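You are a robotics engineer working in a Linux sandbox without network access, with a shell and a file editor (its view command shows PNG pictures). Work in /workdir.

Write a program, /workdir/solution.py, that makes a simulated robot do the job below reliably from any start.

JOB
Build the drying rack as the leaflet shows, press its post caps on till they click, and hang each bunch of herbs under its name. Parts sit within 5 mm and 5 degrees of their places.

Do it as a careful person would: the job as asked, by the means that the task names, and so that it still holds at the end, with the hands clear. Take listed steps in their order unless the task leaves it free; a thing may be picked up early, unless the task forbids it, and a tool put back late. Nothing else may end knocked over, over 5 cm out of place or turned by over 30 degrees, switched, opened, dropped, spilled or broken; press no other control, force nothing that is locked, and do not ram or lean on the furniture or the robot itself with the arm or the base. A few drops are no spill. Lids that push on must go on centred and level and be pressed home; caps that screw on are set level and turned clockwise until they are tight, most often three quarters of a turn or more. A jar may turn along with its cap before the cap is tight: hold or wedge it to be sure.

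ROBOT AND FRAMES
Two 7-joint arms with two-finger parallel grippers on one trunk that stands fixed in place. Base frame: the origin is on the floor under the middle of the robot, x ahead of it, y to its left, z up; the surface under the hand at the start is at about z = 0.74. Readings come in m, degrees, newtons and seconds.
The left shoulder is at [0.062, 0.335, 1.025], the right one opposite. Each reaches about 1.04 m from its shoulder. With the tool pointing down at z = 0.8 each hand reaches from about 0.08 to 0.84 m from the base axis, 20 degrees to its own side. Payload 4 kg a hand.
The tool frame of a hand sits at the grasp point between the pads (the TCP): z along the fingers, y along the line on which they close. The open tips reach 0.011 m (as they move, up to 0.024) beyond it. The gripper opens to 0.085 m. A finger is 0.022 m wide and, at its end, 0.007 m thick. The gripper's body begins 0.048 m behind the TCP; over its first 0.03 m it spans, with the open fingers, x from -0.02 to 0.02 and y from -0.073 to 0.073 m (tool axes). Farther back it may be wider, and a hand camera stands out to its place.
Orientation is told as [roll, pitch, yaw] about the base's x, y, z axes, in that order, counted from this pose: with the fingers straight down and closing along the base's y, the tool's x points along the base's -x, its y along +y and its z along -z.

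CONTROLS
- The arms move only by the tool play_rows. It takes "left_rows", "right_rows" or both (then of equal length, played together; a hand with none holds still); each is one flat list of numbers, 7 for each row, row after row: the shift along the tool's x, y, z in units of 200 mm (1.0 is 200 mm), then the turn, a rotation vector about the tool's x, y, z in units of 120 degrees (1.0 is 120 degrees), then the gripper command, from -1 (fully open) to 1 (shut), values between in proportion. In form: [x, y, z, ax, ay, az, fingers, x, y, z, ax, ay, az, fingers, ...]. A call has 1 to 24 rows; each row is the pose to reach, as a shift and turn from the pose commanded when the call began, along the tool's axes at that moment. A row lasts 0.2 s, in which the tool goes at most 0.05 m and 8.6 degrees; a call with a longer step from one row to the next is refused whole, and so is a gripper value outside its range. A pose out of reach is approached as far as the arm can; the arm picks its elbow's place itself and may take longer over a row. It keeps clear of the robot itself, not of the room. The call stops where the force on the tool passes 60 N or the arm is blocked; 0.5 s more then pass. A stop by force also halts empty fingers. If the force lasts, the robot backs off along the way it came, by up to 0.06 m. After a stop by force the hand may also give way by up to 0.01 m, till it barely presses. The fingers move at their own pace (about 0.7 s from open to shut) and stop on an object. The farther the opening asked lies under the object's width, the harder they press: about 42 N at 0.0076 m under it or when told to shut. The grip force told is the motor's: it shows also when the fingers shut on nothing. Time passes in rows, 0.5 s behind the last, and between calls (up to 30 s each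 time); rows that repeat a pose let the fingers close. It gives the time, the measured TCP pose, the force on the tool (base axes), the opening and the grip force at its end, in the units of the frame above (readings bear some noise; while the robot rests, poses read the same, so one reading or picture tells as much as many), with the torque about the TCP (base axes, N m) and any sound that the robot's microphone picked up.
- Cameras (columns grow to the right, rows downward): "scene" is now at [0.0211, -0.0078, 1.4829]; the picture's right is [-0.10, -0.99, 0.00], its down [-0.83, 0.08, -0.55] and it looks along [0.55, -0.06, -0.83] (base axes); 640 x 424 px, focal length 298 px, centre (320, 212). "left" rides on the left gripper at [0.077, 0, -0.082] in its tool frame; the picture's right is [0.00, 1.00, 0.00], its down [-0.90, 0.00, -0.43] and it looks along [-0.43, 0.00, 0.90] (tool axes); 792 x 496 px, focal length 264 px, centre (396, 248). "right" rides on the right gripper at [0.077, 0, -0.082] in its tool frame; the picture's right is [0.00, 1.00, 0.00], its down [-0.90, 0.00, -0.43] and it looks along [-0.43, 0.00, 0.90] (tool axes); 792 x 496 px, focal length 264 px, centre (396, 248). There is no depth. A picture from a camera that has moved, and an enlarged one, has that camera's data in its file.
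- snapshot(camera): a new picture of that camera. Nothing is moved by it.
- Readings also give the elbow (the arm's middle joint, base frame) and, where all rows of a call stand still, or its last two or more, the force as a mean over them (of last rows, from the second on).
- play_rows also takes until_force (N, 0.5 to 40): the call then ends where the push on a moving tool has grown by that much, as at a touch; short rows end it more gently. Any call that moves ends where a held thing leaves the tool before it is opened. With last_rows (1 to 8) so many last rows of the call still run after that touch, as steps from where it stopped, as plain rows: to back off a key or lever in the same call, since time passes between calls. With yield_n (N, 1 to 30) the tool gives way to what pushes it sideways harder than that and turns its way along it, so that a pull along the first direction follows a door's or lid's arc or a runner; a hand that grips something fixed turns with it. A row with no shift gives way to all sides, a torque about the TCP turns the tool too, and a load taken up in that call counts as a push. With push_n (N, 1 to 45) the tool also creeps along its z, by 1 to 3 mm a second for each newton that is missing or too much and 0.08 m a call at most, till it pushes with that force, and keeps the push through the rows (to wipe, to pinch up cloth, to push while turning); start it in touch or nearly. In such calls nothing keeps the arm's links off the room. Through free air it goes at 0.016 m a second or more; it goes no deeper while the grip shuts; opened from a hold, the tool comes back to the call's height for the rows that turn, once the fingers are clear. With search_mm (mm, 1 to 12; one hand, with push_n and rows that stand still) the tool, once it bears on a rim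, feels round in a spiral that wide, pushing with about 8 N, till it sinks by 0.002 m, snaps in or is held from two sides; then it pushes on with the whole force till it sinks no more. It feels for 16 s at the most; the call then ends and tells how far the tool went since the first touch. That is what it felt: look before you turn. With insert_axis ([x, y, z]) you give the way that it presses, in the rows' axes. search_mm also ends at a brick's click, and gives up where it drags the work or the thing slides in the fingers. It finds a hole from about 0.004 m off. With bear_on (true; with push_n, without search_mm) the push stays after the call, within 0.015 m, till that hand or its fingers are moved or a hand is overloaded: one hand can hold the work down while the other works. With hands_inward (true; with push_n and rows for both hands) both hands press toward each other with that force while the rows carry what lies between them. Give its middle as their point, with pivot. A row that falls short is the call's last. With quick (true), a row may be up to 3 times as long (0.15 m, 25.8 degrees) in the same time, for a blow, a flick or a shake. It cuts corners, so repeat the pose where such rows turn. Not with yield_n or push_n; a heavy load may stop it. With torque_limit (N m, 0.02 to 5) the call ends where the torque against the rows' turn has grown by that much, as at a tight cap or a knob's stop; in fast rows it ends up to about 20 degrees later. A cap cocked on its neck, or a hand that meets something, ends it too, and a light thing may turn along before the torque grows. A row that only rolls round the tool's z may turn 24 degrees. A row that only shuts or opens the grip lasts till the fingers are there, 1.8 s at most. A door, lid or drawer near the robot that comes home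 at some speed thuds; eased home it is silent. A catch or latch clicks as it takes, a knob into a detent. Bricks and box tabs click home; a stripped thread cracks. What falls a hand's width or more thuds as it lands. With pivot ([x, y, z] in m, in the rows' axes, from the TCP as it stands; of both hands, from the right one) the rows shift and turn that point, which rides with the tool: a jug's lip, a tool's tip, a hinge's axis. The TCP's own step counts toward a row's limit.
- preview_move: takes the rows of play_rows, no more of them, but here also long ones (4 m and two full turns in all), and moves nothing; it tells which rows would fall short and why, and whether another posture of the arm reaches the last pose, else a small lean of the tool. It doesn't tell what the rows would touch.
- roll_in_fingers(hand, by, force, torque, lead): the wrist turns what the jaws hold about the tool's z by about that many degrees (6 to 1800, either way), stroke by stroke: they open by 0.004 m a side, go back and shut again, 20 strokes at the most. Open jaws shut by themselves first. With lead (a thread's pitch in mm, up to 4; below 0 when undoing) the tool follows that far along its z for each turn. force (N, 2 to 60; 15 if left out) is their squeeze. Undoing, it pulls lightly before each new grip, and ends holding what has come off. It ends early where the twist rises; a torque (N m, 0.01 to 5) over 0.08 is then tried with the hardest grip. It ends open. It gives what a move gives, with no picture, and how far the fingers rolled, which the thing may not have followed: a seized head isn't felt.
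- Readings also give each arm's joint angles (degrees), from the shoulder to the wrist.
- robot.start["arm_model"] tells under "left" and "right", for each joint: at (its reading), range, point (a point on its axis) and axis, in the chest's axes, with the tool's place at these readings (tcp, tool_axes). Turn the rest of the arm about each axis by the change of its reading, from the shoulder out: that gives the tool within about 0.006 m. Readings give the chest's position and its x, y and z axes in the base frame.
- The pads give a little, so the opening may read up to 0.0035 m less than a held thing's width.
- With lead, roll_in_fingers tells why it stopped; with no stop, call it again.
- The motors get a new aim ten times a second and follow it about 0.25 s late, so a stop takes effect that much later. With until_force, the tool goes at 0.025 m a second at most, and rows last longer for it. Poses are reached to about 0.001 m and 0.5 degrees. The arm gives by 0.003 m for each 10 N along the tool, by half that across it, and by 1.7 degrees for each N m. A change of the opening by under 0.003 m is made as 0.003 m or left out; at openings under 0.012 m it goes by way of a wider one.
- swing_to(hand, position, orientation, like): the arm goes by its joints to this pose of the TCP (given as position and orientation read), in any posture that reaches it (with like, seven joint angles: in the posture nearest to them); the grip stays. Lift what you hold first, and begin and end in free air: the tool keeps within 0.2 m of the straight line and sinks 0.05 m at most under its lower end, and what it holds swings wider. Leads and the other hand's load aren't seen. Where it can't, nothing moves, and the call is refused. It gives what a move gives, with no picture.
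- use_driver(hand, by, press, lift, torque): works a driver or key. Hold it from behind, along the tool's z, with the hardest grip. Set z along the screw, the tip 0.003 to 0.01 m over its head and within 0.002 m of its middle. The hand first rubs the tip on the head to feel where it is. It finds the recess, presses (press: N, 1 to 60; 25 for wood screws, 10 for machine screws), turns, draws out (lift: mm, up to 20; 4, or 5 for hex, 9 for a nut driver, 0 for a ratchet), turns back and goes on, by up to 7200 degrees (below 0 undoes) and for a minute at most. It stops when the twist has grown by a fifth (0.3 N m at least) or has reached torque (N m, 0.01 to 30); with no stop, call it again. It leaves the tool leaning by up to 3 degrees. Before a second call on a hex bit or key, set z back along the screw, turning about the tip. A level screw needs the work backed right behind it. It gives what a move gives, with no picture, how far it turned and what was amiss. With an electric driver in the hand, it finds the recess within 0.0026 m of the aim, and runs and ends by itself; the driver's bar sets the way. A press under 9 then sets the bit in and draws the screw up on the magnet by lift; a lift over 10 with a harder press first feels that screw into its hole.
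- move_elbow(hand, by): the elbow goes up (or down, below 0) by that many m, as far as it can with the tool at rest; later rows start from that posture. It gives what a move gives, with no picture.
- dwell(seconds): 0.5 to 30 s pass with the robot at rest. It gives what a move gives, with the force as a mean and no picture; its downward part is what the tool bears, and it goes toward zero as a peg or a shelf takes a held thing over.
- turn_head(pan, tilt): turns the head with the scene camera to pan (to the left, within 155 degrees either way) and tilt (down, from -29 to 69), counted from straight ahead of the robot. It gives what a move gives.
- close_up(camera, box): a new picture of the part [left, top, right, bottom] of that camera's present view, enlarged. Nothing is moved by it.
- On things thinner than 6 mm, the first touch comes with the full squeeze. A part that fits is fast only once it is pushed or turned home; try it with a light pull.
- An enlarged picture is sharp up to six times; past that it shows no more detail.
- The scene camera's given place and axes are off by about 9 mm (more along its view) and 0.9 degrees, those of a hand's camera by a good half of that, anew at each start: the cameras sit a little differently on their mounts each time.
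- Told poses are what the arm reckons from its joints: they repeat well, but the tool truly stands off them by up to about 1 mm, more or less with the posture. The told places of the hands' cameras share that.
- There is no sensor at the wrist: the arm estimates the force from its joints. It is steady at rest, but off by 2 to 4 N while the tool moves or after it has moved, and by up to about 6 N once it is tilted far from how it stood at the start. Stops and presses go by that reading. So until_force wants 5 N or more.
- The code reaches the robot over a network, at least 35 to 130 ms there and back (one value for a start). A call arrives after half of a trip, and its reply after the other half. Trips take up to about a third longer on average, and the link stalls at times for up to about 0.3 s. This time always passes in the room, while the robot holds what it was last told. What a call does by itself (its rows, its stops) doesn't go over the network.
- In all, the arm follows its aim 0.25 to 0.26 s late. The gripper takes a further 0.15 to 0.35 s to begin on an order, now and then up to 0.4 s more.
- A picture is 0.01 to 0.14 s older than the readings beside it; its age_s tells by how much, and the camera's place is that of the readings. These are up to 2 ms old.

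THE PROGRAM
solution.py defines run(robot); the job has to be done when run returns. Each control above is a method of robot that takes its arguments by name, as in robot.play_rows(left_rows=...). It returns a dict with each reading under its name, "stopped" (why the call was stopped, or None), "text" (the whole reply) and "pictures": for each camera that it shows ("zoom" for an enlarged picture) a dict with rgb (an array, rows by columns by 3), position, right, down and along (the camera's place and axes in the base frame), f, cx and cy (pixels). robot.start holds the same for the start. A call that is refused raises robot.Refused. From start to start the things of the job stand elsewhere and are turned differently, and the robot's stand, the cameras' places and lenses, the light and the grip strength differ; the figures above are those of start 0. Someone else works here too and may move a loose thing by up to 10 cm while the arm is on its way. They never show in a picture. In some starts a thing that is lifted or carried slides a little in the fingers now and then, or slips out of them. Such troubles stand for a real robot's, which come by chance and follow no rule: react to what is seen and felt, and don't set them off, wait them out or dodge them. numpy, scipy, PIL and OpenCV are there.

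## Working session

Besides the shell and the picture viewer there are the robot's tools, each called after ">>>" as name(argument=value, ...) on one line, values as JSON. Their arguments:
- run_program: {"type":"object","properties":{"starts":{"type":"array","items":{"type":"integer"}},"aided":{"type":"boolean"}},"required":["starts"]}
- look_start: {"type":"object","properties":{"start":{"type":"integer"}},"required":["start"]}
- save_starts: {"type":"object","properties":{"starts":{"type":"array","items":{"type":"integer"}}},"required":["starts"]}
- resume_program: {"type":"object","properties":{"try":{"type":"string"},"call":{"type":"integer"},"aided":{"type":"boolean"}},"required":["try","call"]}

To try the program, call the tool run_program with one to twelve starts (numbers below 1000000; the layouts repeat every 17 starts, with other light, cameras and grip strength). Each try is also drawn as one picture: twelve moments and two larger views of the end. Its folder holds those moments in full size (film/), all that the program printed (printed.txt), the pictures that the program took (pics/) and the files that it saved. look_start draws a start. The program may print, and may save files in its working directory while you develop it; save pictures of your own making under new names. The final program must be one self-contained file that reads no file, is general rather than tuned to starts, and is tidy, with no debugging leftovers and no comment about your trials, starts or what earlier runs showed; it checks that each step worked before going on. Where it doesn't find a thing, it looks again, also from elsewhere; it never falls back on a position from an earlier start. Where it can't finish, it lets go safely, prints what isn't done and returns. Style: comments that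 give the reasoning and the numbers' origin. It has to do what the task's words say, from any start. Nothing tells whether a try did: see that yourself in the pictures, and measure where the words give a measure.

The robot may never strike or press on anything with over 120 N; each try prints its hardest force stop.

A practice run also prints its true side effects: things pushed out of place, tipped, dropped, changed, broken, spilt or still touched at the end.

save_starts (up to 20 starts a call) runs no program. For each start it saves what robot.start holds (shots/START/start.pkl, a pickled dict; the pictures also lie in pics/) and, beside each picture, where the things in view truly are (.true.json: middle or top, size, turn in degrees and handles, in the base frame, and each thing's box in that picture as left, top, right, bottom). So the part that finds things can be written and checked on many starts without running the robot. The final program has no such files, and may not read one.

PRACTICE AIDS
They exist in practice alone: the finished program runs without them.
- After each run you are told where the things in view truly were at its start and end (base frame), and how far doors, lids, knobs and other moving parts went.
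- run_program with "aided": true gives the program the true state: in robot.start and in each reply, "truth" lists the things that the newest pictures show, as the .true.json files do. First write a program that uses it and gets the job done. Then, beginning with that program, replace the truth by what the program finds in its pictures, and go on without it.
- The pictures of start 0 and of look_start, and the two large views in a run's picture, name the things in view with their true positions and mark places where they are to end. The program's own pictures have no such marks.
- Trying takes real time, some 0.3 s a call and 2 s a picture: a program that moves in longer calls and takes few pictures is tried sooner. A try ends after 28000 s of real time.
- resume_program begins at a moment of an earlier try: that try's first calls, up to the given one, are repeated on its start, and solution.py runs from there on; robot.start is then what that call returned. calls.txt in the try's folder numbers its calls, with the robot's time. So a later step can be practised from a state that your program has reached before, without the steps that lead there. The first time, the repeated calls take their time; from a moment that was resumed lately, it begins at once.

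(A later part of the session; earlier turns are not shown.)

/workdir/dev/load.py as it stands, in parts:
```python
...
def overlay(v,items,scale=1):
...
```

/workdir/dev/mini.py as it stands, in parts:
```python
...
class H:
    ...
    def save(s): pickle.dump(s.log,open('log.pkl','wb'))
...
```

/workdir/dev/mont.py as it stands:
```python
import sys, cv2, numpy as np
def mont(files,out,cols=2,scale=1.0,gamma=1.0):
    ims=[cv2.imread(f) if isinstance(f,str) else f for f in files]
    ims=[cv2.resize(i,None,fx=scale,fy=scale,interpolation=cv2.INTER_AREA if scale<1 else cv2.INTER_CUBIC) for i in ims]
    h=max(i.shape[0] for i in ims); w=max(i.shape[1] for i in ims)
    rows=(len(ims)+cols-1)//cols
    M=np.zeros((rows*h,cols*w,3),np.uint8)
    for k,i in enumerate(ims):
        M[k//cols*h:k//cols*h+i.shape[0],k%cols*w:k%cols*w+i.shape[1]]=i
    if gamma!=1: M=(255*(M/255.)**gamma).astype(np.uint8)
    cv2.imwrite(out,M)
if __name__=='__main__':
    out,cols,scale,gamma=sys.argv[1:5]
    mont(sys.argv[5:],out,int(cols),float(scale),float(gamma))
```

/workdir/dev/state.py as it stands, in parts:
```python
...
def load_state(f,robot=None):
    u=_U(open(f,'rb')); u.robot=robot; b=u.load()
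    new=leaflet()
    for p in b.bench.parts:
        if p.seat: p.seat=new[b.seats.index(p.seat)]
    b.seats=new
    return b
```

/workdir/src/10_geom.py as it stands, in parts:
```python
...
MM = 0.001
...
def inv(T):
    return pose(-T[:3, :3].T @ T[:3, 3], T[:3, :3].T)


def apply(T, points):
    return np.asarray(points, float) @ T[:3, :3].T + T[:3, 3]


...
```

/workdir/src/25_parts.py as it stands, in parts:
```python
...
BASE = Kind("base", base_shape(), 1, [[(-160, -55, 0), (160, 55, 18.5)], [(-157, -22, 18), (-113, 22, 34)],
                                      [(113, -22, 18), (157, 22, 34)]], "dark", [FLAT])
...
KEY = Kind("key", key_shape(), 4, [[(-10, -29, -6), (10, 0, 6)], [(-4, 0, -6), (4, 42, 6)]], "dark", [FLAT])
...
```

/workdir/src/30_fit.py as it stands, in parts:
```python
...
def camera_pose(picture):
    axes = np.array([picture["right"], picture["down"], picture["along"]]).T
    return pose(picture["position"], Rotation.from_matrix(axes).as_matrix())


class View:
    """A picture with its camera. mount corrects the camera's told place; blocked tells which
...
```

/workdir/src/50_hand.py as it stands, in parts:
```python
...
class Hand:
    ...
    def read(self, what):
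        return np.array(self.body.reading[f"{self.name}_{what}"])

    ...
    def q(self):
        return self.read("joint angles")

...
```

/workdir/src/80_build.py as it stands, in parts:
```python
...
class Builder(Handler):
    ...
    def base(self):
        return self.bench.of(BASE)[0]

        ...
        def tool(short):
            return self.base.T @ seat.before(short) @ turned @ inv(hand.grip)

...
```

```bash
cd /workdir; cat src/25_parts.py src/30_fit.py
```

```text
# The sizes are in mm, measured on the parts in close pictures. The rack's frame is the base's:
# x along it, y to the back, z up from its underside. The lettered side is its front.
POST_X = 135           # sockets, screen ears and rail holes from the middle
SOCKET_TOP = 34
SOCKET_FLOOR = 4
POST_SHOULDER = 241    # from the post's foot, as are the next two
POST_TIP = 270
KEY_HOLES = (52, 94)   # middles of the 9 x 13 holes for the 8 x 12 keys
RAIL_HEIGHT = 18
PEG_PITCH = 39
PEG_TIP = 49           # from the rail's middle line; the knob is its last 6 mm
LOOP = 13.5            # from the middle of a bunch's diamond loop to its corners


def base_shape():
    s = Shape()
    s.box((-160, -55, 0), (160, 55, 18.5))
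    for x in (-POST_X, POST_X):
        s.collar(x, 44, 20.8, 18.5, SOCKET_TOP, without=[(2, 0)])
    return s.done()


def post_shape():
    """Its foot is at the origin and its key holes run along y."""
    s = Shape()
    s.box((-10, -10, 0), (10, 10, POST_SHOULDER))
    s.rod((0, 0, POST_SHOULDER), (0, 0, POST_TIP - 3), 6)
    s.rod((0, 0, POST_TIP - 3), (0, 0, POST_TIP), 6, 3.5)
    s.ring((0, 0, POST_TIP), X, Y, 3.5, 8)
    s.solid((-4.5, -4.5, POST_SHOULDER), (4.5, 4.5, POST_TIP))
    for z, side in itertools.product(KEY_HOLES, (-1, 1)):
        s.mouth((0, 10 * side, z), 4.5 * X, 6.4 * Z, side * Y)
    return s.done()


def screen_shape():
    s = Shape()
    s.box_edges((-113, -45, 0), (113, 45, 16))
    s.mouth((0, 0, 16), 105 * X, 37 * Y, Z)
    for side in (-1, 1):
        s.solid((-113, 45 * side, 0), (113, 37 * side, 16))
        s.solid((114 * side, -45, 0), (105 * side, 45, 16))
        s.collar(POST_X * side, 42, 22.5, 0, 16, without=[(0, int(side < 0))])
        s.mouth((POST_X * side, 0, 0), 11.25 * X, 11.25 * Y, -Z)
    return s.done()


def peg_x(index):
    return (index - 2.5) * PEG_PITCH


def rail_shape():
    """Its pegs point to the front, each under a 37 x 17 label."""
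    s = Shape()
    s.box((-152, -12, 0), (152, 12, RAIL_HEIGHT))
    for side, z in itertools.product((-1, 1), (0, RAIL_HEIGHT)):
        s.ring((POST_X * side, 0, z), X, Y, 6.5)
    for x in map(peg_x, range(6)):
        s.rod((x, -12, 9), (x, 6 - PEG_TIP, 9), 2.9)
        s.rod((x, 6 - PEG_TIP, 9), (x, 3.5 - PEG_TIP, 9), 3, 4.8)
        s.rod((x, 2.5 - PEG_TIP, 9), (x, -PEG_TIP, 9), 4.8, 2.8)
        s.solid((x - 2.2, -12, 6.8), (x + 2.2, -PEG_TIP, 11.2))
        corners = np.array([(-1, -1, 0), (1, -1, 0), (1, 1, 0), (-1, 1, 0)]) * (18.5, 8.5, 0) + (x, 0, RAIL_HEIGHT)
        for i in range(4):
            s.line(corners[i - 1], corners[i])
    return s.done()


def key_shape():
    """Its shaft runs along y from the origin, where the head begins. The tip tapers sideways only."""
    s = Shape()
    s.box((-10, -29, -6), (10, 0, 6))
    s.box((-4, 0, -6), (4, 37, 6), without=[(1, 0), (1, 1)])
    s.solid((-1.6, 37, -6), (1.6, 42, 6))
    for a in (-1, 1):
        s.line((-1.6, 42, 6 * a), (1.6, 42, 6 * a), Y, a * Z)
        s.line((1.6 * a, 42, -6), (1.6 * a, 42, 6))
        for b in (-1, 1):
            s.line((4 * a, 37, 6 * b), (1.6 * a, 42, 6 * b), a * X, b * Z)
    return s.done()


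def cap_shape():
    """Its mouth is at the origin and its dome at +z."""
    s = Shape()
    profile = ((0, 11), (15, 11), (19, 10.3), (23, 8.4), (26, 5.5))
    for (z0, r0), (z1, r1) in zip(profile, profile[1:]):
        s.rod((0, 0, z0), (0, 0, z1), r0, r1)
    s.ring((0, 0, 0), X, Y, 10.8)
    s.ring((0, 0, 0), X, Y, 6.3, 12)
    s.solid((-9.8, -4.5, 0), (9.8, 4.5, 19))
    s.solid((-4.5, -9.8, 0), (4.5, 9.8, 19))
    s.solid((-7.6, -7.6, 0), (7.6, 7.6, 20))
    s.solid((-4, -4, 0), (4, 4, 27))
    return s.done()


def bunch_shape():
    """The middle of its loop is the origin; it hangs along -z, and a peg passes along y."""
    s = Shape()
    corners = LOOP * np.array([X, Z, -X, -Z])
    for i in range(4):
        s.rod(corners[i - 1], corners[i], 1.1)
    s.rod((0, 0, -36), (0, 0, -19), 6.2)      # the twine
    s.rod((0, 0, -19), (0, 0, -13.5), 4.5)    # the stems' ends
    s.solid((-4.3, -4.3, -50), (4.3, 4.3, -14))
    s.solid((-8, -7, -70), (8, 7, -50))
    s.solid((-13, -11, -104), (13, 11, -70))
    return s.done()


def pad_shape(opening):
    """What a hand's own camera sees of its 22 x 37.5 pads, in the tool frame: the dark inner
    faces and the pale strips beside them."""
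    s = Shape()
    y, z = opening / 2 / MM, tip_reach(opening) / MM
    for side in (-1, 1):
        s.line((-11, side * y, z - 3), (-11, side * y, z - 37))
        s.line((-8, side * y, z), (8, side * y, z))
        for out in (1.1, 7.2):
            s.line((11, side * (y + out), z - 3), (11, side * (y + out), z - 37))
        s.line((11, side * (y + 1.5), z - 37.5), (11, side * (y + 7), z - 37.5))
    return s.done()


class Kind:
    """A kind of part: its shape, how many the kit has, its outer bulk (boxes, mm), its tone
    and the ways it can lie on the table, the usual one first."""

    def __init__(self, name, shape, count, bulk, tone, lies):
        self.name, self.shape, self.count, self.tone = name, shape, count, tone
        self.bulk = np.sort(np.array(bulk, float), axis=1) * MM
        self.corners = np.array([c for lo, hi in self.bulk for c in itertools.product(*zip(lo, hi))])
        self.middle = (self.corners.min(0) + self.corners.max(0)) / 2
        self.length = np.ptp(self.corners, axis=0).max()
        self.balls = self.filled()
        self.rests = [shift(z=-apply(R, self.corners - self.middle)[:, 2].min()) @ R @ pose(-self.middle) for R in lies]

    def filled(self):
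        """The bulk filled with balls (x, y, z, radius), for keeping it clear while it is carried."""
        balls = []
        for lo, hi in self.bulk:
            radius = max((hi - lo).min() / 2, 6 * MM)
            steps = [np.linspace(a + radius, b - radius, int((b - a) / radius / 2.5) + 1) if b - a > 2.6 * radius
                     else [(a + b) / 2] for a, b in zip(lo, hi)]
            balls += [(*c, 1.3 * radius) for c in itertools.product(*steps)]
        return np.array(balls)


FLAT = np.eye(4)
BASE = Kind("base", base_shape(), 1, [[(-160, -55, 0), (160, 55, 18.5)], [(-157, -22, 18), (-113, 22, 34)],
                                      [(113, -22, 18), (157, 22, 34)]], "dark", [FLAT])
POST = Kind("post", post_shape(), 2, [[(-10, -10, 0), (10, 10, 241)], [(-6, -6, 241), (6, 6, 270)]], "light",
            [turn(Y, 90), turn(X, 90)])
SCREEN = Kind("screen", screen_shape(), 2,
              [[(-113, -45, 0), (113, -37, 16)], [(-113, 37, 0), (113, 45, 16)], [(-113, -45, 0), (-105, 45, 16)],
               [(105, -45, 0), (113, 45, 16)], [(-156, -21, 0), (-113, 21, 16)], [(113, -21, 0), (156, 21, 16)]],
              "light", [FLAT])
RAIL = Kind("rail", rail_shape(), 1, [[(-152, -12, 0), (152, 12, 18)]]
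            + [[(peg_x(i) - 4, -PEG_TIP, 5), (peg_x(i) + 4, -12, 13)] for i in range(6)], "light", [FLAT])
KEY = Kind("key", key_shape(), 4, [[(-10, -29, -6), (10, 0, 6)], [(-4, 0, -6), (4, 42, 6)]], "dark", [FLAT])
CAP = Kind("cap", cap_shape(), 2, [[(-11, -11, 0), (11, 11, 20)], [(-7, -7, 20), (7, 7, 28)]], "dark", [turn(X, 90)])
BUNCH = Kind("bunch", bunch_shape(), 6, [[(-15, -12, -108), (15, 12, -68)], [(-9, -8, -68), (9, 8, -48)],
                                         [(-6, -6, -48), (6, 6, -14)], [(-14, -1, -14), (14, 1, 15)]], "herb", [turn(X, 90)])
KINDS = (SCREEN, BASE, RAIL, POST, BUNCH, KEY, CAP)  # large first: their outlines hold look-alikes of the small


# ---------------------------------------------------------------- pictures and edge fitting

def camera_pose(picture):
    axes = np.array([picture["right"], picture["down"], picture["along"]]).T
    return pose(picture["position"], Rotation.from_matrix(axes).as_matrix())


class View:
    """A picture with its camera. mount corrects the camera's told place; blocked tells which
    points the robot itself hides."""

    def __init__(self, camera, picture, mount=np.eye(4), blocked=None):
        self.camera, self.blocked = camera, blocked or (lambda points, eye: np.zeros(len(points), bool))
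        self.T = camera_pose(picture) @ mount
        self.f, self.centre = picture["f"], np.array([picture["cx"], picture["cy"]]) - 0.5
        self.smooth = cv2.GaussianBlur(np.asarray(picture["rgb"], np.float32), (0, 0), 0.7)
        self.size = np.array(self.smooth.shape[1::-1])

    @property
    def eye(self):
        return self.T[:3, 3]

    def project(self, points, T=None):
        """Pixels and depths of points, for the camera at T if given."""
        c = apply(inv(self.T if T is None else T), points)
        return self.f * c[..., :2] / np.maximum(c[..., 2:], 1e-3) + self.centre, c[..., 2]

    def shows(self, points, border=3):
        uv, depth = self.project(points)
        seen = (depth > 0.03) & (uv > border).all(-1) & (uv < self.size - 1 - border).all(-1)
        seen[seen] = ~self.blocked(points[seen], self.eye)
        return seen

    def at(self, image, uv):
        """Values of an image of this view at any array of pixels."""
        flat = uv.reshape(-1, 2).astype(np.float32)
        count = len(flat)
        flat = np.resize(flat, (count // 1000 + 1, 1000, 2))  # OpenCV limits a map's sides
        values = cv2.remap(image, flat, None, cv2.INTER_LINEAR, borderMode=cv2.BORDER_REPLICATE)
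        return values.reshape(flat.size // 2, -1)[:count].reshape(uv.shape[:-1] + image.shape[2:])


class Edges:
    """Short pieces of a shape's visible edges in one view, each with the picture's edge
    strength along a line across it, out to reach (m at the part) on either side."""

    STEPS = 41  # samples on each line

    def __init__(self, view, shape, T, reach, others=(), keep=None):
        self.view = view
        eye = apply(inv(T), view.eye)
        a, b = shape.edges(eye)
        # Pieces of about 10 pixels, but 2 to 8 mm: long enough to average the grain away.
        piece = np.clip(10 * np.linalg.norm((a + b) / 2 - eye, axis=1) / view.f, 2 * MM, 8 * MM)
        counts = np.maximum(1, np.linalg.norm(b - a, axis=1) // piece).astype(int)
        edge = np.repeat(np.arange(len(a)), counts)
        part = np.concatenate([(np.arange(n) + 0.5) / n for n in counts])
        half = ((b - a) / counts[:, None] * 0.35)[edge]
        points = a[edge] + part[:, None] * (b - a)[edge]
        if keep is not None:
            points, half = points[keep(points)], half[keep(points)]
        world = apply(T, points)
        seen = view.shows(world, 6)
        seen[seen] = ~hidden(shape.boxes, (points + 1.2 * MM * unit(eye - points))[seen], eye, 0.25 * MM)
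        for other, place in others:
            near = apply(inv(place), world[seen] + 1.2 * MM * unit(view.eye - world[seen]))
            seen[seen] = ~hidden(other.boxes, near, apply(inv(place), view.eye))
        uv, depth = view.project(world)
        along = view.project(apply(T, points + half))[0] - uv
        seen &= np.linalg.norm(along, axis=1) > 0.25 * view.f * np.linalg.norm(half, axis=1) / np.abs(depth)
        self.points, self.uv, along = points[seen], uv[seen], along[seen]
        self.normal = unit(along)[:, ::-1] * (1, -1)
        self.pixel = depth[seen] / view.f  # size of a pixel at each piece, m
        self.step = np.maximum(reach / self.pixel / (self.STEPS // 2), 0.25)  # pixels
        self.strength = self.profiles(along) if seen.any() else np.zeros((0, self.STEPS))

    def profiles(self, along):
        offsets = np.arange(self.STEPS) - self.STEPS // 2
        line = self.uv[:, None] + (self.step[:, None] * offsets)[..., None] * self.normal[:, None]
        gap = (np.maximum(self.step, 1.0)[:, None] * self.normal)[:, None]
        ahead, behind = (sum(self.view.at(self.view.smooth, line + t * along[:, None] + side)
                             for t in np.linspace(-1, 1, 5)) / 5 for side in (gap, -gap))
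        # Taken relative to the light about it, an edge is as strong in the shade as in the sun.
        r, g, b = ((ahead - behind) / (ahead.mean(1, keepdims=True) + 14)).transpose(2, 0, 1)
        return np.sqrt(((r + g + b) / 3) ** 2 + (r - b) ** 2 + (g - (r + b) / 2) ** 2)

    def offsets(self, T, camera):
        """Where the pieces fall on their lines (pixels) for these poses of part and camera."""
        uv = self.view.project(apply(T, self.points), camera)[0]
        return np.sum((uv - self.uv) * self.normal, axis=1)

    def nearest(self, offsets, width):
        """The edge that best suits each piece, as an offset, with a weight from 0 to 1. Strong
        edges count more, and those further off than width (m) less."""
        g = self.strength
        mid = g[:, 1:-1]
        peak = (mid > g[:, :-2]) & (mid >= g[:, 2:])
        fine = 0.5 * (g[:, :-2] - g[:, 2:]) / np.minimum(g[:, :-2] - 2 * mid + g[:, 2:], -1e-6)
        place = (np.arange(1, self.STEPS - 1) - self.STEPS // 2 + np.clip(fine, -1, 1)) * self.step[:, None]
        width = np.maximum(width / self.pixel, 0.7)[:, None]
        worth = peak * mid ** 2 / (mid ** 2 + 0.12 ** 2) / (1 + ((place - offsets[:, None]) / width) ** 2) ** 2
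        best = worth.argmax(1)[:, None]
        return np.take_along_axis(place, best, 1)[:, 0], np.take_along_axis(worth, best, 1)[:, 0]

    @property
    def noise(self):
        """Scatter of a measured edge in pixels: a third of a pixel, and 0.15 mm for its easing."""
        return np.hypot(0.35, 0.15 * MM / self.pixel)


def slopes(function, count):
    """Derivatives at zero of a function of so many small numbers."""
    value = function(np.zeros(count))
    return np.array([function(1e-5 * e) - value for e in np.eye(count)]).T / 1e-5


def best_offset(edges, J, sigma):
    """Searches the range that sigma allows for the change of pose that lays most pieces on
    edges. Plain descent would settle on whichever edge happens to be next."""
    rng = np.random.default_rng(0)
    strength = np.vstack([e.strength for e in edges]).astype(np.float32)
    rows = np.arange(0, len(J), 1 + len(J) // 500)
    strength = strength / (strength + 0.2)
    J = (J / np.concatenate([e.step for e in edges])[:, None])[rows]
    best = np.zeros(len(sigma))
    for scale, blur in ((1.0, 2.0), (0.4, 1.3), (0.15, 0.8)):
        smooth = cv2.GaussianBlur(strength, (13, 1), blur, borderType=cv2.BORDER_CONSTANT)
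        tries = best + np.vstack([0 * best, rng.normal(size=(1200, len(sigma))) * sigma * scale])
        index = np.clip(np.rint(tries @ J.T).astype(int) + Edges.STEPS // 2, 0, Edges.STEPS - 1)
        score = smooth[rows, index].mean(1) * (1 - 0.01 * np.sum((tries / sigma) ** 2, axis=1))
        best = tries[score.argmax()]
    return best


class Guess:
    """A pose that fit() may improve: T may be off by sigma along and about the axes of frame.
    With a shape it is a part's pose, and keep may choose the edges to go by. Without one it is
    the correction of a camera's place, in the camera's own axes."""

    def __init__(self, shape, T, sigma, frame, keep=None):
        self.shape, self.T, self.sigma, self.frame, self.keep = shape, T, np.maximum(sigma, 1e-6), frame, keep
        self.share = 0.0  # of the visible edges, how many were found where the pose puts them

    def at(self, x):
        return self.frame @ twist(x) @ inv(self.frame) @ self.T

    def reach(self):
        """How far its edges may lie from where they are expected."""
        points = 0.7 * Z[None] if self.shape is None else apply(self.T, self.shape.edges(Z)[0])
        if self.keep is not None:
            points = points[self.keep(apply(inv(self.T), points))]
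        lever = np.linalg.norm(apply(inv(self.frame), points), axis=1).max(initial=0)
        return 2.5 * max(self.sigma[:3].max(), lever * self.sigma[3:].max())


def fit(guesses, views, others=(), cameras=None):
    """Moves the guesses till their edges match the views. others are (shape, pose) of things
    that may hide them; cameras maps a camera's name to the guess of its correction."""
    cameras = cameras or {}
    unknowns = list(guesses) + list(cameras.values())
    slot = {id(u): slice(6 * i, 6 * i + 6) for i, u in enumerate(unknowns)}
    sigma = np.concatenate([u.sigma for u in unknowns])
    x = np.zeros(len(sigma))
    told = {id(v): v.T for v in views}

    def eye(view, x):
        camera = cameras.get(view.camera)
        return told[id(view)] if camera is None else told[id(view)] @ camera.at(x[slot[id(camera)]])

    def offsets(guess, edges, x):
        return edges.offsets(guess.at(x[slot[id(guess)]]), eye(edges.view, x))

    def measure(reach):
        """All edge pieces, with how each moves with the unknowns."""
        pieces, rows = [], []
        for view in views:
            view.T = eye(view, x)
            for g in guesses:
                rest = list(others) + [(o.shape, o.at(x[slot[id(o)]])) for o in guesses if o is not g]
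                edges = Edges(view, g.shape, g.at(x[slot[id(g)]]), reach(g), rest, g.keep)
                if len(edges.uv):
                    J = np.zeros((len(edges.uv), len(x)))
                    for u in filter(None, (g, cameras.get(view.camera))):
                        spot = np.eye(len(x))[slot[id(u)]]
                        J[:, slot[id(u)]] = slopes(lambda d: offsets(g, edges, x + d @ spot), 6)
                    pieces.append((g, edges))
                    rows.append(J)
        return pieces, np.vstack(rows or [np.zeros((0, len(x)))])

    def search(group, reach):
        pieces, J = measure(reach)
        for u in group:
            mine = np.abs(J[:, slot[id(u)]]).sum(1) > 0
            ends = np.cumsum([len(e.uv) for _, e in pieces])
            edges = [e for (_, e), end in zip(pieces, ends) if mine[end - 1]]
            if edges:
                x[slot[id(u)]] += best_offset(edges, J[mine][:, slot[id(u)]], u.sigma)

    loose = [c for c in cameras.values() if c.reach() > 3 * MM]
    if loose:
        search(loose, lambda g: min(max(c.reach() for c in loose), 45 * MM))
    search(guesses, lambda g: np.clip(g.reach(), 2 * MM, 20 * MM))
    found = {}
    for reach in (3 * MM, 1.5 * MM):
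        pieces, J = measure(lambda g: reach)
        if not pieces:
            break
        noise = np.concatenate([e.noise for _, e in pieces])
        for width in np.geomspace(reach / 3, 0.35 * MM, 4):
            now = [offsets(g, e, x) for g, e in pieces]
            found = {(id(g), id(e)): e.nearest(o, width) for (g, e), o in zip(pieces, now)}
            place, weight = np.hstack(list(found.values()))
            # Neighbouring pieces share their errors, so four count as one against the prior.
            w = weight / noise ** 2 / 4
            x += np.linalg.solve(J.T * w @ J + np.diag(sigma ** -2), J.T @ (w * (place - np.concatenate(now))) - x / sigma ** 2)
    for view in views:
        view.T = eye(view, x)
    for u in unknowns:
        weights = np.concatenate([w for (owner, _), (_, w) in found.items() if owner == id(u)] or [[]])
        u.T, u.share = u.at(x[slot[id(u)]]), np.sum(weights > 0.25) / max(len(weights), 8)
```

```bash
cd /workdir; cat src/10_geom.py src/45_clear.py src/40_kin.py; cat dev/tail.py dev/state.py dev/build.py dev/ed.py
```

```text
import copy
import itertools

import cv2
import numpy as np
from scipy.ndimage import binary_dilation, binary_fill_holes, binary_opening, distance_transform_edt, label
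from scipy.optimize import linear_sum_assignment
from scipy.sparse import csr_matrix
from scipy.sparse.csgraph import dijkstra
from scipy.spatial.distance import cdist
from scipy.spatial.transform import Rotation

MM = 0.001
X, Y, Z = np.eye(3)


# ---------------------------------------------------------------- poses (4 x 4 matrices)

def pose(p=(0, 0, 0), R=np.eye(3)):
    T = np.eye(4)
    T[:3, :3], T[:3, 3] = R, p
    return T


def shift(x=0.0, y=0.0, z=0.0):
    return pose((x, y, z))


def turn(axis, degrees):
    return pose(R=Rotation.from_rotvec(np.radians(degrees) * np.asarray(axis, float)).as_matrix())


def inv(T):
    return pose(-T[:3, :3].T @ T[:3, 3], T[:3, :3].T)


def apply(T, points):
    return np.asarray(points, float) @ T[:3, :3].T + T[:3, 3]


def unit(v):
    v = np.asarray(v, float)
    return v / (np.linalg.norm(v, axis=-1, keepdims=True) + 1e-12)


def twist(x):
    """The pose of a shift x[:3] and a rotation vector x[3:] (radians)."""
    return pose(x[:3], Rotation.from_rotvec(x[3:]).as_matrix())


def untwist(T):
    return np.r_[T[:3, 3], Rotation.from_matrix(T[:3, :3]).as_rotvec()]


def apart(A, B):
    """Distance (m) and angle (degrees) between two poses."""
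    x = untwist(inv(A) @ B)
    return np.linalg.norm(x[:3]), np.degrees(np.linalg.norm(x[3:]))


def between(A, B, t):
    return A @ twist(t * untwist(inv(A) @ B))


def heading(v):
    return np.degrees(np.arctan2(v[1], v[0]))


def wrap(degrees):
    return (degrees + 180) % 360 - 180


def spread(mm, degrees):
    """Standard deviations of a pose's six freedoms, from mm and degrees (one or three each)."""
    return np.r_[np.ones(3) * mm * MM, np.radians(np.ones(3) * degrees)]


# ---------------------------------------------------------------- keeping clear

def hand_balls(opening):
    """A gripper with its camera and wrist as balls (x, y, z, radius) in the tool frame."""
    y, z = opening / 2 / MM, tip_reach(opening) / MM
    balls = [(0, 0, -92, 42), (0, 0, -130, 47), (0, 0, -175, 50), (0, 0, -220, 50), (0, 0, -265, 52),
             (77, 0, -90, 24), (50, 0, -112, 26), (-45, 0, -100, 22)]
    for s in (-1, 1):
        balls += [(x, s * (y + 3.8), z - back, 3.8) for x in (-7.2, 0, 7.2) for back in (3.8, 13, 22, 31)]
        balls += [(0, s * (y + 14), z - 47, 14), (60, s * 25, -155, 33), (0, s * 22, -68, 22)]
        balls += [(x, s * (0.6 * y + 34), -62, 15) for x in (-6, 6)]
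    return np.array(balls) * MM


def placed(balls, poses):
    """Balls given in a frame, for each of that frame's poses."""
    poses = np.reshape(poses, (-1, 4, 4))
    centres = balls[:, :3] @ poses[:, :3, :3].transpose(0, 2, 1) + poses[:, None, :3, 3]
    return np.concatenate([centres, np.broadcast_to(balls[:, 3:], centres.shape[:2] + (1,))], axis=2)


def behind(balls, points, eye):
    """Which points the balls hide from eye."""
    far, near = np.linalg.norm(points - eye, axis=1), np.linalg.norm(balls[:, :3] - eye, axis=1)
    cone = np.sqrt(np.maximum(0, 1 - (balls[:, 3] / near) ** 2)).astype(np.float32)
    cosines = unit(points - eye).astype(np.float32) @ unit(balls[:, :3] - eye).T.astype(np.float32)
    return ((cosines > cone) & (far[:, None] > near)).any(1)


class Obstacles:
    """What a hand must keep clear of: things as (boxes, pose), and balls."""

    FAR = 0.04  # wider gaps are not told apart

    def __init__(self, things, balls):
        boxes = [(apply(T, box.mean(0)), T[:3, :3], np.ptp(box, axis=0) / 2, 0) for some, T in things for box in some]
        boxes += [(ball[:3], np.eye(3), np.zeros(3), ball[3]) for ball in balls]
        self.centres, self.axes, self.halves, self.radii = map(np.array, zip(*boxes))
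        self.sizes = np.linalg.norm(self.halves, axis=1) + self.radii

    def gap(self, balls):
        """The least gap for each set of balls (sets, balls, 4)."""
        flat = balls.reshape(-1, 4)
        b, o = np.nonzero(cdist(flat[:, :3], self.centres) < flat[:, 3:] + self.sizes + self.FAR)
        local = np.einsum("ni,nij->nj", flat[b, :3] - self.centres[o], self.axes[o])
        gaps = np.linalg.norm(np.maximum(np.abs(local) - self.halves[o], 0), axis=1) - flat[b, 3] - self.radii[o]
        least = np.full(len(balls), self.FAR)
        np.minimum.at(least, b // balls.shape[1], gaps)
        return least


# ---------------------------------------------------------------- kinematics

class Chain:
    """One arm's joints, from robot.start["arm_model"]. Joint angles are in degrees, and all
    methods work on many postures at once."""

    def __init__(self, model, chest):
        self.rest = np.array(model["at"])
        self.low, self.high = np.array(model["range"]).T
        self.points = apply(chest, model["point"])
        self.axes = unit(np.array(model["axis"]) @ chest[:3, :3].T)
        self.tool = chest @ pose(model["tcp"], Rotation.from_matrix(np.array(model["tool_axes"]).T).as_matrix())
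        self.cross = np.array([np.cross(np.eye(3), a) for a in self.axes])
        self.shoulder, self.wrist = self.points[1], apply(inv(self.tool), self.points[5])
        self.span = np.linalg.norm(np.diff(self.points[[1, 3, 5]], axis=0), axis=1).sum()

    def forward(self, q):
        """Tool poses, and each joint's point and axis."""
        q = np.radians(np.atleast_2d(q) - self.rest)
        R, t = np.tile(np.eye(3), (len(q), 1, 1)), np.zeros((len(q), 3))
        points, axes = np.zeros((2, len(q), 7, 3))
        for j, K in enumerate(self.cross):
            points[:, j], axes[:, j] = R @ self.points[j] + t, R @ self.axes[j]
            R = R @ (np.eye(3) + np.sin(q[:, j, None, None]) * K + (1 - np.cos(q[:, j, None, None])) * (K @ K))
            t = points[:, j] - R @ self.points[j]
        T = np.tile(np.eye(4), (len(q), 1, 1))
        T[:, :3, :3], T[:, :3, 3] = R @ self.tool[:3, :3], R @ self.tool[:3, 3] + t
        return T, points, axes

    def solve(self, targets, q, steps=12):
        """Damped least squares from the postures q. Returns postures, and which of them arrive."""
        q = np.array(np.atleast_2d(q), float)
        targets = np.broadcast_to(targets, (len(q), 4, 4))
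        lever = np.r_[1, 1, 1, 0.3, 0.3, 0.3]  # a turn counts at the hand's length
        for step in range(steps + 1):
            T, points, axes = self.forward(q)
            spin = Rotation.from_matrix(targets[:, :3, :3] @ T[:, :3, :3].transpose(0, 2, 1)).as_rotvec()
            error = np.hstack([targets[:, :3, 3] - T[:, :3, 3], spin]) * lever
            size = np.linalg.norm(error, axis=1)
            if step == steps or size.max() < 0.2 * MM:
                return q, size < 1 * MM
            J = np.concatenate([np.cross(axes, T[:, None, :3, 3] - points), axes], axis=2) * lever
            damping = (1e-4 + 0.1 * size ** 2)[:, None, None] * np.eye(6)
            q += np.degrees(J @ np.linalg.solve(J.transpose(0, 2, 1) @ J + damping, error[..., None]))[..., 0]

    def strain(self, q):
        """How awkward postures are: near a joint's stop, arm stretched, wrist straight, or elbow
        low or turned in. Infinite within 4 degrees of a stop or 15 of a straight elbow."""
        q = np.atleast_2d(q)
        room = np.minimum(q - self.low, self.high - q)
        elbow = self.forward(q)[1][:, 3]
        cost = np.sum(np.maximum(0, 1 - room / (30, 30, 30, 20, 30, 25, 25)) ** 2, axis=1) * 3
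        cost += np.maximum(0, 1 - q[:, 3] / 45) ** 2 * 6 + np.maximum(0, 1 - np.abs(q[:, 5]) / 25) ** 2
        cost += ((self.shoulder[2] + 0.42 - elbow[:, 2]) / 0.35) ** 2 + (q[:, 2] / 130) ** 2
        cost += (np.maximum(0, 0.2 - elbow[:, 1] * np.sign(self.shoulder[1])) / 0.2) ** 2
        return np.where((room.min(1) > 4) & (q[:, 3] > 15), cost, np.inf)

    def stretch(self, poses):
        """The share of the arm's length that the furthest of these poses takes."""
        return np.linalg.norm(np.array([apply(T, self.wrist) for T in poses]) - self.shoulder, axis=1).max() / self.span

    def postures(self, target):
        """Different postures that reach a pose, the easiest first."""
        limits = (-70, 10, -60, 40, -150, -100, -170), (70, 80, 60, 120, 150, 100, 170)
        q, arrived = self.solve(target, np.random.default_rng(0).uniform(*limits, (60, 7)), 20)
        q = wrap(q)
        cost = np.where(arrived, self.strain(q), np.inf)
        kept = []
        for i in np.argsort(cost)[:np.isfinite(cost).sum()]:
            if all(np.abs(q[i] - k).max() > 12 for k in kept):
                kept.append(q[i])
        return np.array(kept).reshape(-1, 7)

    def trace(self, q, poses):
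        """The postures (steps, starts, 7) through which the arm follows poses from each start q,
        and the greatest strain on each way. The arm moves its joints as little as it can."""
        steps, fine = [np.atleast_2d(q)], True
        for T in poses:
            q, arrived = self.solve(T, steps[-1], 5)
            fine &= arrived & (np.abs(q - steps[-1]).max(1) < 25)
            steps.append(q)
        steps = np.array(steps[1:])
        return steps, np.where(fine, self.strain(steps.reshape(-1, 7)).reshape(len(steps), -1).max(0), np.inf)


def stride(A, B, step, degrees):
    """How many steps of this length and turn lie between two poses."""
    distance, angle = apart(A, B)
    return max(distance / step, angle / degrees)


def straight(poses, step=0.03, degrees=6):
    """Poses close together along the straight moves from each of these to the next."""
    filled = [poses[0]]
    for A, B in zip(poses, poses[1:]):
        count = int(stride(A, B, step, degrees)) + 1
        filled += [between(A, B, (i + 1) / count) for i in range(count)]
    return filled


def paced(poses, step, degrees):
    """Rows along poses, none longer than these steps, speeding up and slowing down over two
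    rows. Each list is for one call, and repeats its last row so that the arm settles."""
    way = np.cumsum([0] + [stride(A, B, step, degrees) + 1e-9 for A, B in zip(poses, poses[1:])])
    calls = int(way[-1] / 20) + 1
    for part in range(calls):
        length = way[-1] / calls
        count = int(np.ceil(length)) + (2 if length > 2 else 1 if length > 0.3 else 0)
        speeds = np.minimum(np.minimum(np.arange(count) + 1, count - np.arange(count)), 3)
        marks = np.interp(length * (part + np.cumsum(speeds) / speeds.sum()), way, np.arange(len(poses)))
        index = np.minimum(marks.astype(int), len(poses) - 2)
        rows = [between(poses[i], poses[i + 1], mark - i) for i, mark in zip(index, marks)]
        yield rows + rows[-1:]


import time as _tm, traceback as _tb, json as _js
np.set_printoptions(suppress=True,precision=2,linewidth=200)
_L=[]; _S={'t':0,'pics':0,'base':0}; _F=open('notes.txt','w')
def note(*a):
    print(f'[{len(_L)+_S["base"]} {_S["t"]:.0f}s]',*[round(float(x),2) if isinstance(x,(float,np.floating)) else x for x in a],file=_F,flush=True)
class _Stop(Exception): pass
def checkpoint(b):
    n=len(_L)+_S['base']; dump_state(b,f'state_{n}.pkl'); note('CHECKPOINT',len(b.built()))
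    if _CFG.get('stop') is not None and len(b.built())>=_CFG['stop'] and b.bench.reserved: raise _Stop()
def _light(r):
    r=dict(r); r['pictures']={k:{a:b for a,b in p.items() if a!='rgb'} for k,p in r.get('pictures',{}).items()}; return r
class _Proxy:
    def __init__(s,robot): s._r=robot; s.start=robot.start; s.Refused=robot.Refused
    def __getattr__(s,name):
        def f(**kw):
            try: r=getattr(s._r,name)(**kw)
            except s.Refused as e:
                _L.append((name,kw,dict(refused=str(e)))); note('REFUSED',e); raise
            _S['t']=r.get('time',_S['t']); _S['pics']+=bool(r.get('pictures'))
            _L.append((name,kw,_light(r))); return r
        return f
_run=run; _Builder=Builder
def run(robot):
    global Builder
    t0=_tm.time(); c0=_tm.process_time(); P=_Proxy(robot)
    try:
        if _CFG.get('resume'):
            b=load_state(_CFG['resume'],P); _S['base']=int(_CFG['resume'].split('_')[-1][:-4]); b.work()
        else: _run(P)
    except _Stop: pass
    except Exception: print(_tb.format_exc()[-500:]); note(_tb.format_exc())
    finally:
        _pk.dump((_light(robot.start),_L),open('log.pkl','wb'))
        print('real',round(_tm.time()-t0),'cpu',round(_tm.process_time()-c0),'calls',len(_L),_S)
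import pickle as _pk, io as _io, types as _ty, os as _os
def _get(name): return globals()[name]
def _none(): return None
class _P(_pk.Pickler):
    def persistent_id(s,o):
        if isinstance(o,Kind): return ('g',o.name.upper())
        if isinstance(o,type) and globals().get(o.__name__) is o and o.__module__==Kind.__module__: return ('g',o.__name__)
        if isinstance(o,_ty.FunctionType) and o.__module__==Kind.__module__: return ('n',)
        if type(o).__name__ in('_Proxy','Replay'): return ('r',)
class _U(_pk.Unpickler):
    def persistent_load(s,p): return globals()[p[1]] if p[0]=='g' else s.robot if p[0]=='r' else None
def dump_state(b,f):
    for c in [b.body.scene]+[h.camera for h in b.hands]: c.first.smooth=None
    b.body.reading={k:v for k,v in b.body.reading.items() if k!='pictures'}
    _P(open(f,'wb')).dump(b)
def load_state(f,robot=None):
    u=_U(open(f,'rb')); u.robot=robot; b=u.load()
    new=leaflet()
    for p in b.bench.parts:
        if p.seat: p.seat=new[b.seats.index(p.seat)]
    b.seats=new
    return b
"""build.py clean | dev [stop=N] [resume=runs/X/state_N.pkl] [extra.py]"""
import sys,glob,re,os
src=''.join(open(f).read() for f in sorted(glob.glob('/workdir/src/[0-9]*.py')))
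if sys.argv[1]=='clean':
    src=''.join(l for l in src.splitlines(True) if not l.rstrip().endswith('# dev')).rstrip()+'\n'
    assert 'note(' not in src and 'checkpoint' not in src
else:
    cfg={}
    for f in sys.argv[2:]:
        if f.startswith('stop='): cfg['stop']=int(f[5:])
        elif f.startswith('resume='): cfg['resume']=os.path.abspath(f[7:]); assert os.path.exists(cfg['resume'])
        else: src+='\n\n'+open(f).read()
    src+=f'\n\n_CFG={cfg}\n'+open('/workdir/dev/state.py').read()+open('/workdir/dev/tail.py').read()
compile(src,'solution.py','exec')
open('/workdir/solution.py','w').write(src); print(len(src.splitlines()),'lines')
def sub(f,a,b):
    f='/workdir/src/'+f
    s=open(f).read(); assert s.count(a)==1,(f,a,s.count(a)); open(f,'w').write(s.replace(a,b))
def cut(f,a,b,new):
    f='/workdir/src/'+f; s=open(f).read(); assert s.count(a)==1,(a,s.count(a)); i=s.index(a); j=s.index(b,i); open(f,'w').write(s[:i]+new+s[j:])
```

```bash
cd /workdir; cat runs/013_start0/calls.txt | cut -c1-150 | sed -n '196,230p'; python3 dev/mont.py /tmp/m.png 3 0.66 0.8 runs/013_start0/pics/{238_zoom,242_zoom,246_zoom,248_zoom,257_right,260_right}.png
```

```text
196 352.9 s snapshot
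197 356.6 s play_rows
198 360.0 s play_rows
199 363.1 s play_rows
200 364.4 s play_rows
201 364.4 s close_up
202 366.3 s play_rows
203 369.1 s play_rows
204 371.3 s play_rows
205 371.4 s close_up
206 373.4 s play_rows
207 377.2 s play_rows
208 380.8 s play_rows
209 380.9 s close_up
210 382.8 s play_rows
211 382.9 s close_up
212 384.1 s play_rows
213 385.1 s play_rows
214 386.1 s play_rows
215 387.1 s play_rows
216 390.0 s play_rows
217 395.4 s play_rows
218 396.2 s play_rows
219 396.3 s snapshot
220 397.9 s play_rows
221 400.1 s play_rows
222 400.1 s snapshot
223 404.6 s play_rows
224 408.7 s play_rows
```

View /tmp/m.png

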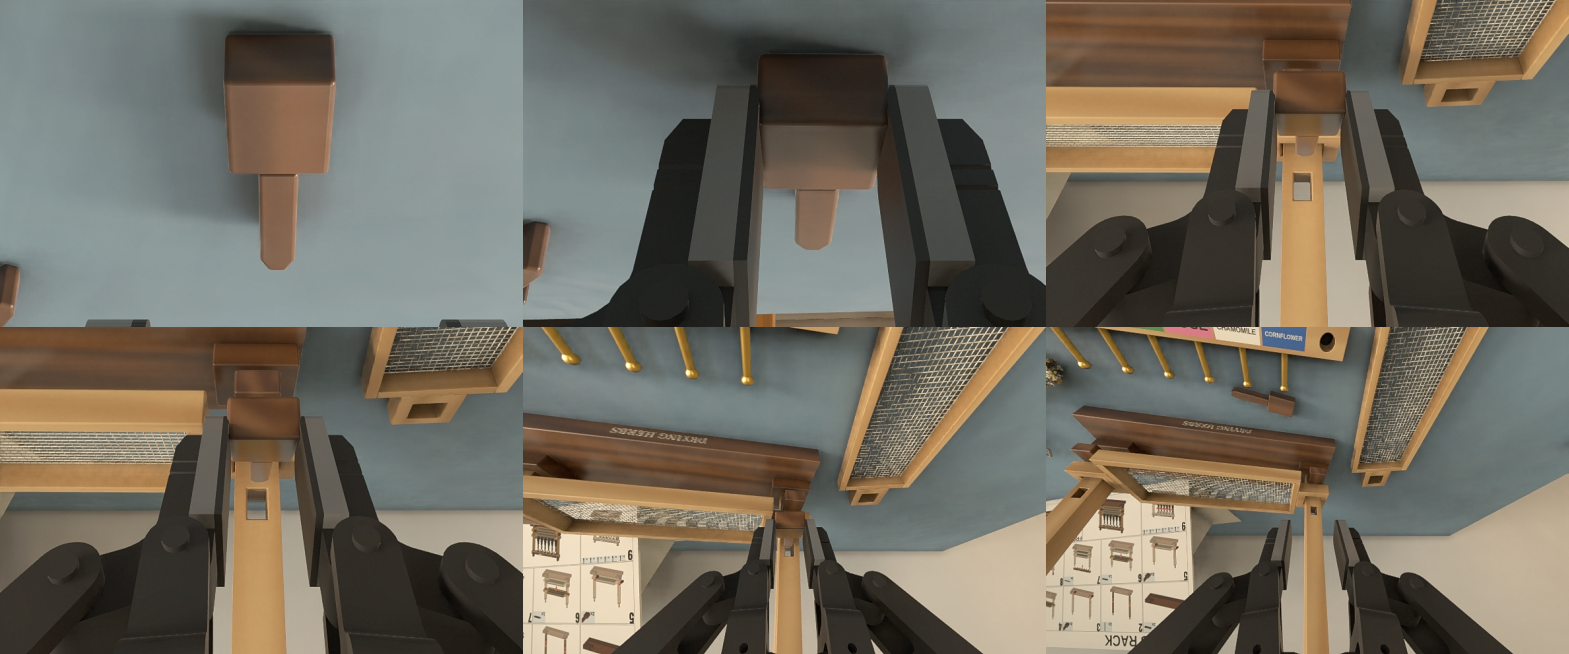

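```bash
cd /workdir; cat dev/load.py dev/replay.py dev/mont.py; python3 - <<'E'
from PIL import Image
a=Image.open('runs/013_start0/pics/257_right.png').crop((350,230,450,370)).resize((600,840),Image.BICUBIC)
b=Image.open('runs/013_start0/pics/248_zoom.png').crop((320,90,460,310)).resize((535,840),Image.BICUBIC)
c=Image.new('RGB',(1135,840)); c.paste(a,(0,0)); c.paste(b,(600,0)); c.save('/tmp/m.png')
E
```

```text
import pickle,sys,glob,time,json
for f in sorted(glob.glob('/workdir/src/[1-9]*.py')): exec(compile(open(f).read(),f,'exec'))
sys.path.insert(0,'/workdir/dev'); from mont import mont
np.set_printoptions(suppress=True,precision=2,linewidth=170)
R0=np.diag([-1.,1,-1])
def toolof(r,h): return pose(r[h+'_position'],Rotation.from_euler('xyz',r[h+'_orientation'],degrees=True).as_matrix()@R0)
def overlay(v,items,scale=1):
    im=np.clip(255*(v.smooth[:,:,::-1]/255)**0.8,0,255).astype(np.uint8).copy()
    if scale!=1: im=cv2.resize(im,None,fx=scale,fy=scale,interpolation=cv2.INTER_CUBIC)
    for s,T in items:
        e=Edges(v,s,T,1.5*MM,[o for o in items if o[1] is not T])
        if not len(e.uv): continue
        p,w=e.nearest(0*e.step,0.35*MM)
        for uv,ww in zip(e.uv,w): cv2.circle(im,tuple(int(round(((c+.5)*scale-.5)*16)) for c in uv),16,(0,255,0) if ww>.25 else (0,0,255),-1,cv2.LINE_AA,4)
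    return im
exec(open('/workdir/dev/state.py').read())
exec(open('/workdir/dev/load.py').read())
import os
def note(*a): print(*[round(float(x),2) if isinstance(x,(float,np.floating)) else x for x in a],flush=True)
class End(Exception): pass
def load_run(d):
    start,L=pickle.load(open(d+'/log.pkl','rb'))
    for k,p in start['pictures'].items(): p['rgb']=cv2.imread(f'{d}/pics/000_{k}.png')[:,:,::-1]
    files=[f for f in sorted(glob.glob(d+'/pics/*.png')) if '/000_' not in f]; i=0
    for n,kw,r in L:
        for p in r.get('pictures',{}).values(): p['file']=files[i]; i+=1
    return start,L
class Replay:
    class Refused(Exception): pass
    def __init__(s,d): s.start,s.L=load_run(d); s.i=0
    def __getattr__(s,name):
        def f(**kw):
            if s.i>=len(s.L): raise End('log ends')
            n,k,r=s.L[s.i]; s.i+=1
            if n!=name: raise End(f'call {s.i}: {name} but log has {n}')
            if 'refused' in r: raise s.Refused(r['refused'])
            r=dict(r); r['pictures']={a:dict(p,rgb=cv2.imread(p['file'])[:,:,::-1]) for a,p in r['pictures'].items()}
            return r
        return f
def all_views(d):
    """every picture of a run as a View, with the body's state at that moment"""
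    R=Replay(d); body=Body(R); out=[]
    for n,kw,r in R.L:
        if 'refused' in r: R.i+=1; continue
        if n in('snapshot','close_up'):
            cam=body.scene if kw['camera']=='scene' else body.hands[kw['camera']=='right'].camera
            rep=body.call(n); p=list(rep['pictures'].values())[0]
            if cam.hand: cam.hand.tool=camera_pose(p)@inv(cam.told)
            v=View(cam,p,np.eye(4),cam.blocked()); v.tool=cam.hand.tool if cam.hand else None; v.width=cam.hand.width if cam.hand else None; v.call=R.i; out.append(v)
        else: body.call(n)
    return body,out
import sys, cv2, numpy as np
def mont(files,out,cols=2,scale=1.0,gamma=1.0):
    ims=[cv2.imread(f) if isinstance(f,str) else f for f in files]
    ims=[cv2.resize(i,None,fx=scale,fy=scale,interpolation=cv2.INTER_AREA if scale<1 else cv2.INTER_CUBIC) for i in ims]
    h=max(i.shape[0] for i in ims); w=max(i.shape[1] for i in ims)
    rows=(len(ims)+cols-1)//cols
    M=np.zeros((rows*h,cols*w,3),np.uint8)
    for k,i in enumerate(ims):
        M[k//cols*h:k//cols*h+i.shape[0],k%cols*w:k%cols*w+i.shape[1]]=i
    if gamma!=1: M=(255*(M/255.)**gamma).astype(np.uint8)
    cv2.imwrite(out,M)
if __name__=='__main__':
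    out,cols,scale,gamma=sys.argv[1:5]
    mont(sys.argv[5:],out,int(cols),float(scale),float(gamma))
```

View /tmp/m.png

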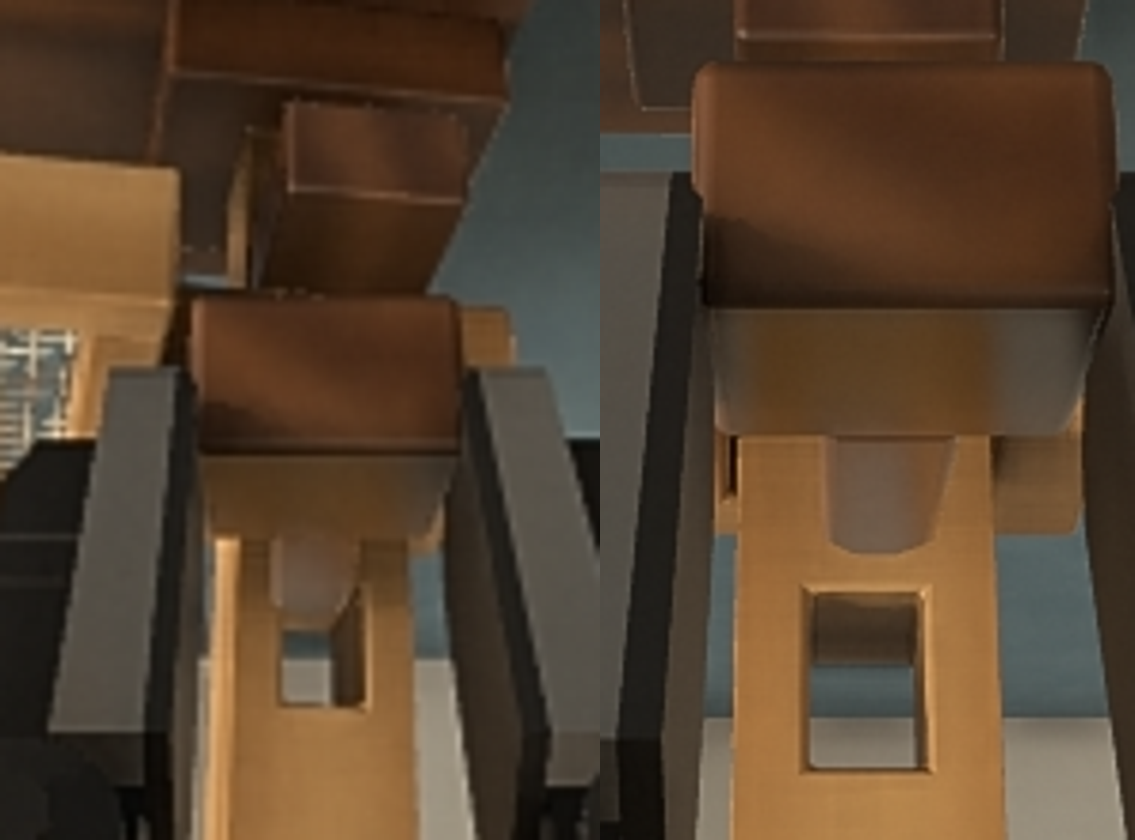

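```bash
cd /workdir; cat > dev/t_k2.py <<'E'
exec(open('/workdir/dev/replay.py').read())
import pickle
b=load_state('runs/013_start0/state_222.pkl')
b0=load_state('runs/013_start0/state_196.pkl')
start,L=pickle.load(open('runs/013_start0/log.pkl','rb'))
files=sorted(glob.glob('runs/013_start0/pics/*.png')); i=0; pics={}
for k,(n,kw,r) in enumerate(L):
    for p in r.get('pictures',{}).values():
        p['rgb']=cv2.imread(files[i])[:,:,::-1]; pics[k+143]=(p,files[i]); i+=1
h=b.hands[1]; ims=[]
print(h.grip, b.base.T, b.bench.level)
for c in (205,209,211,219):
    p,f=pics[c]; v=View(h.camera,p,h.camera.mount); tool=camera_pose(p)@inv(h.camera.told)
    print(f, (tool@h.grip)[:3,3]/MM, apply(inv(b.base.T)@tool@h.grip,(0,.042,0))/MM)
    items=[(KEY.shape,tool@h.grip)]+[(q.kind.shape,q.T) for q in b.bench.parts if q.kind is BASE or (q.seat and q.seat.name!='the upper left key')]
    ims.append(overlay(v,items))
mont(ims,'/tmp/m.png',2)
E
python3 dev/t_k2.py
```

```text
[[ 0.02 -0.87 -0.5  -0.01]
 [-1.   -0.03  0.01  0.  ]
 [-0.02  0.5  -0.87  0.04]
 [ 0.    0.    0.    1.  ]] [[-0.02  1.    0.    0.61]
 [-1.   -0.02  0.   -0.07]
 [ 0.   -0.    1.    0.74]
 [ 0.    0.    0.    1.  ]] 0.7413198226324871
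runs/013_start0/pics/238_zoom.png [ 471.23 -580.72  746.07] [ 510.9  -167.98    3.64]
runs/013_start0/pics/242_zoom.png [518.17  69.82 839.8 ] [-134.    -47.99   99.  ]
runs/013_start0/pics/246_zoom.png [544.06  69.61 838.41] [-134.25  -22.1    96.9 ]
runs/013_start0/pics/248_zoom.png [601.19  69.7  839.8 ] [-136.06   35.03   98.7 ]
```

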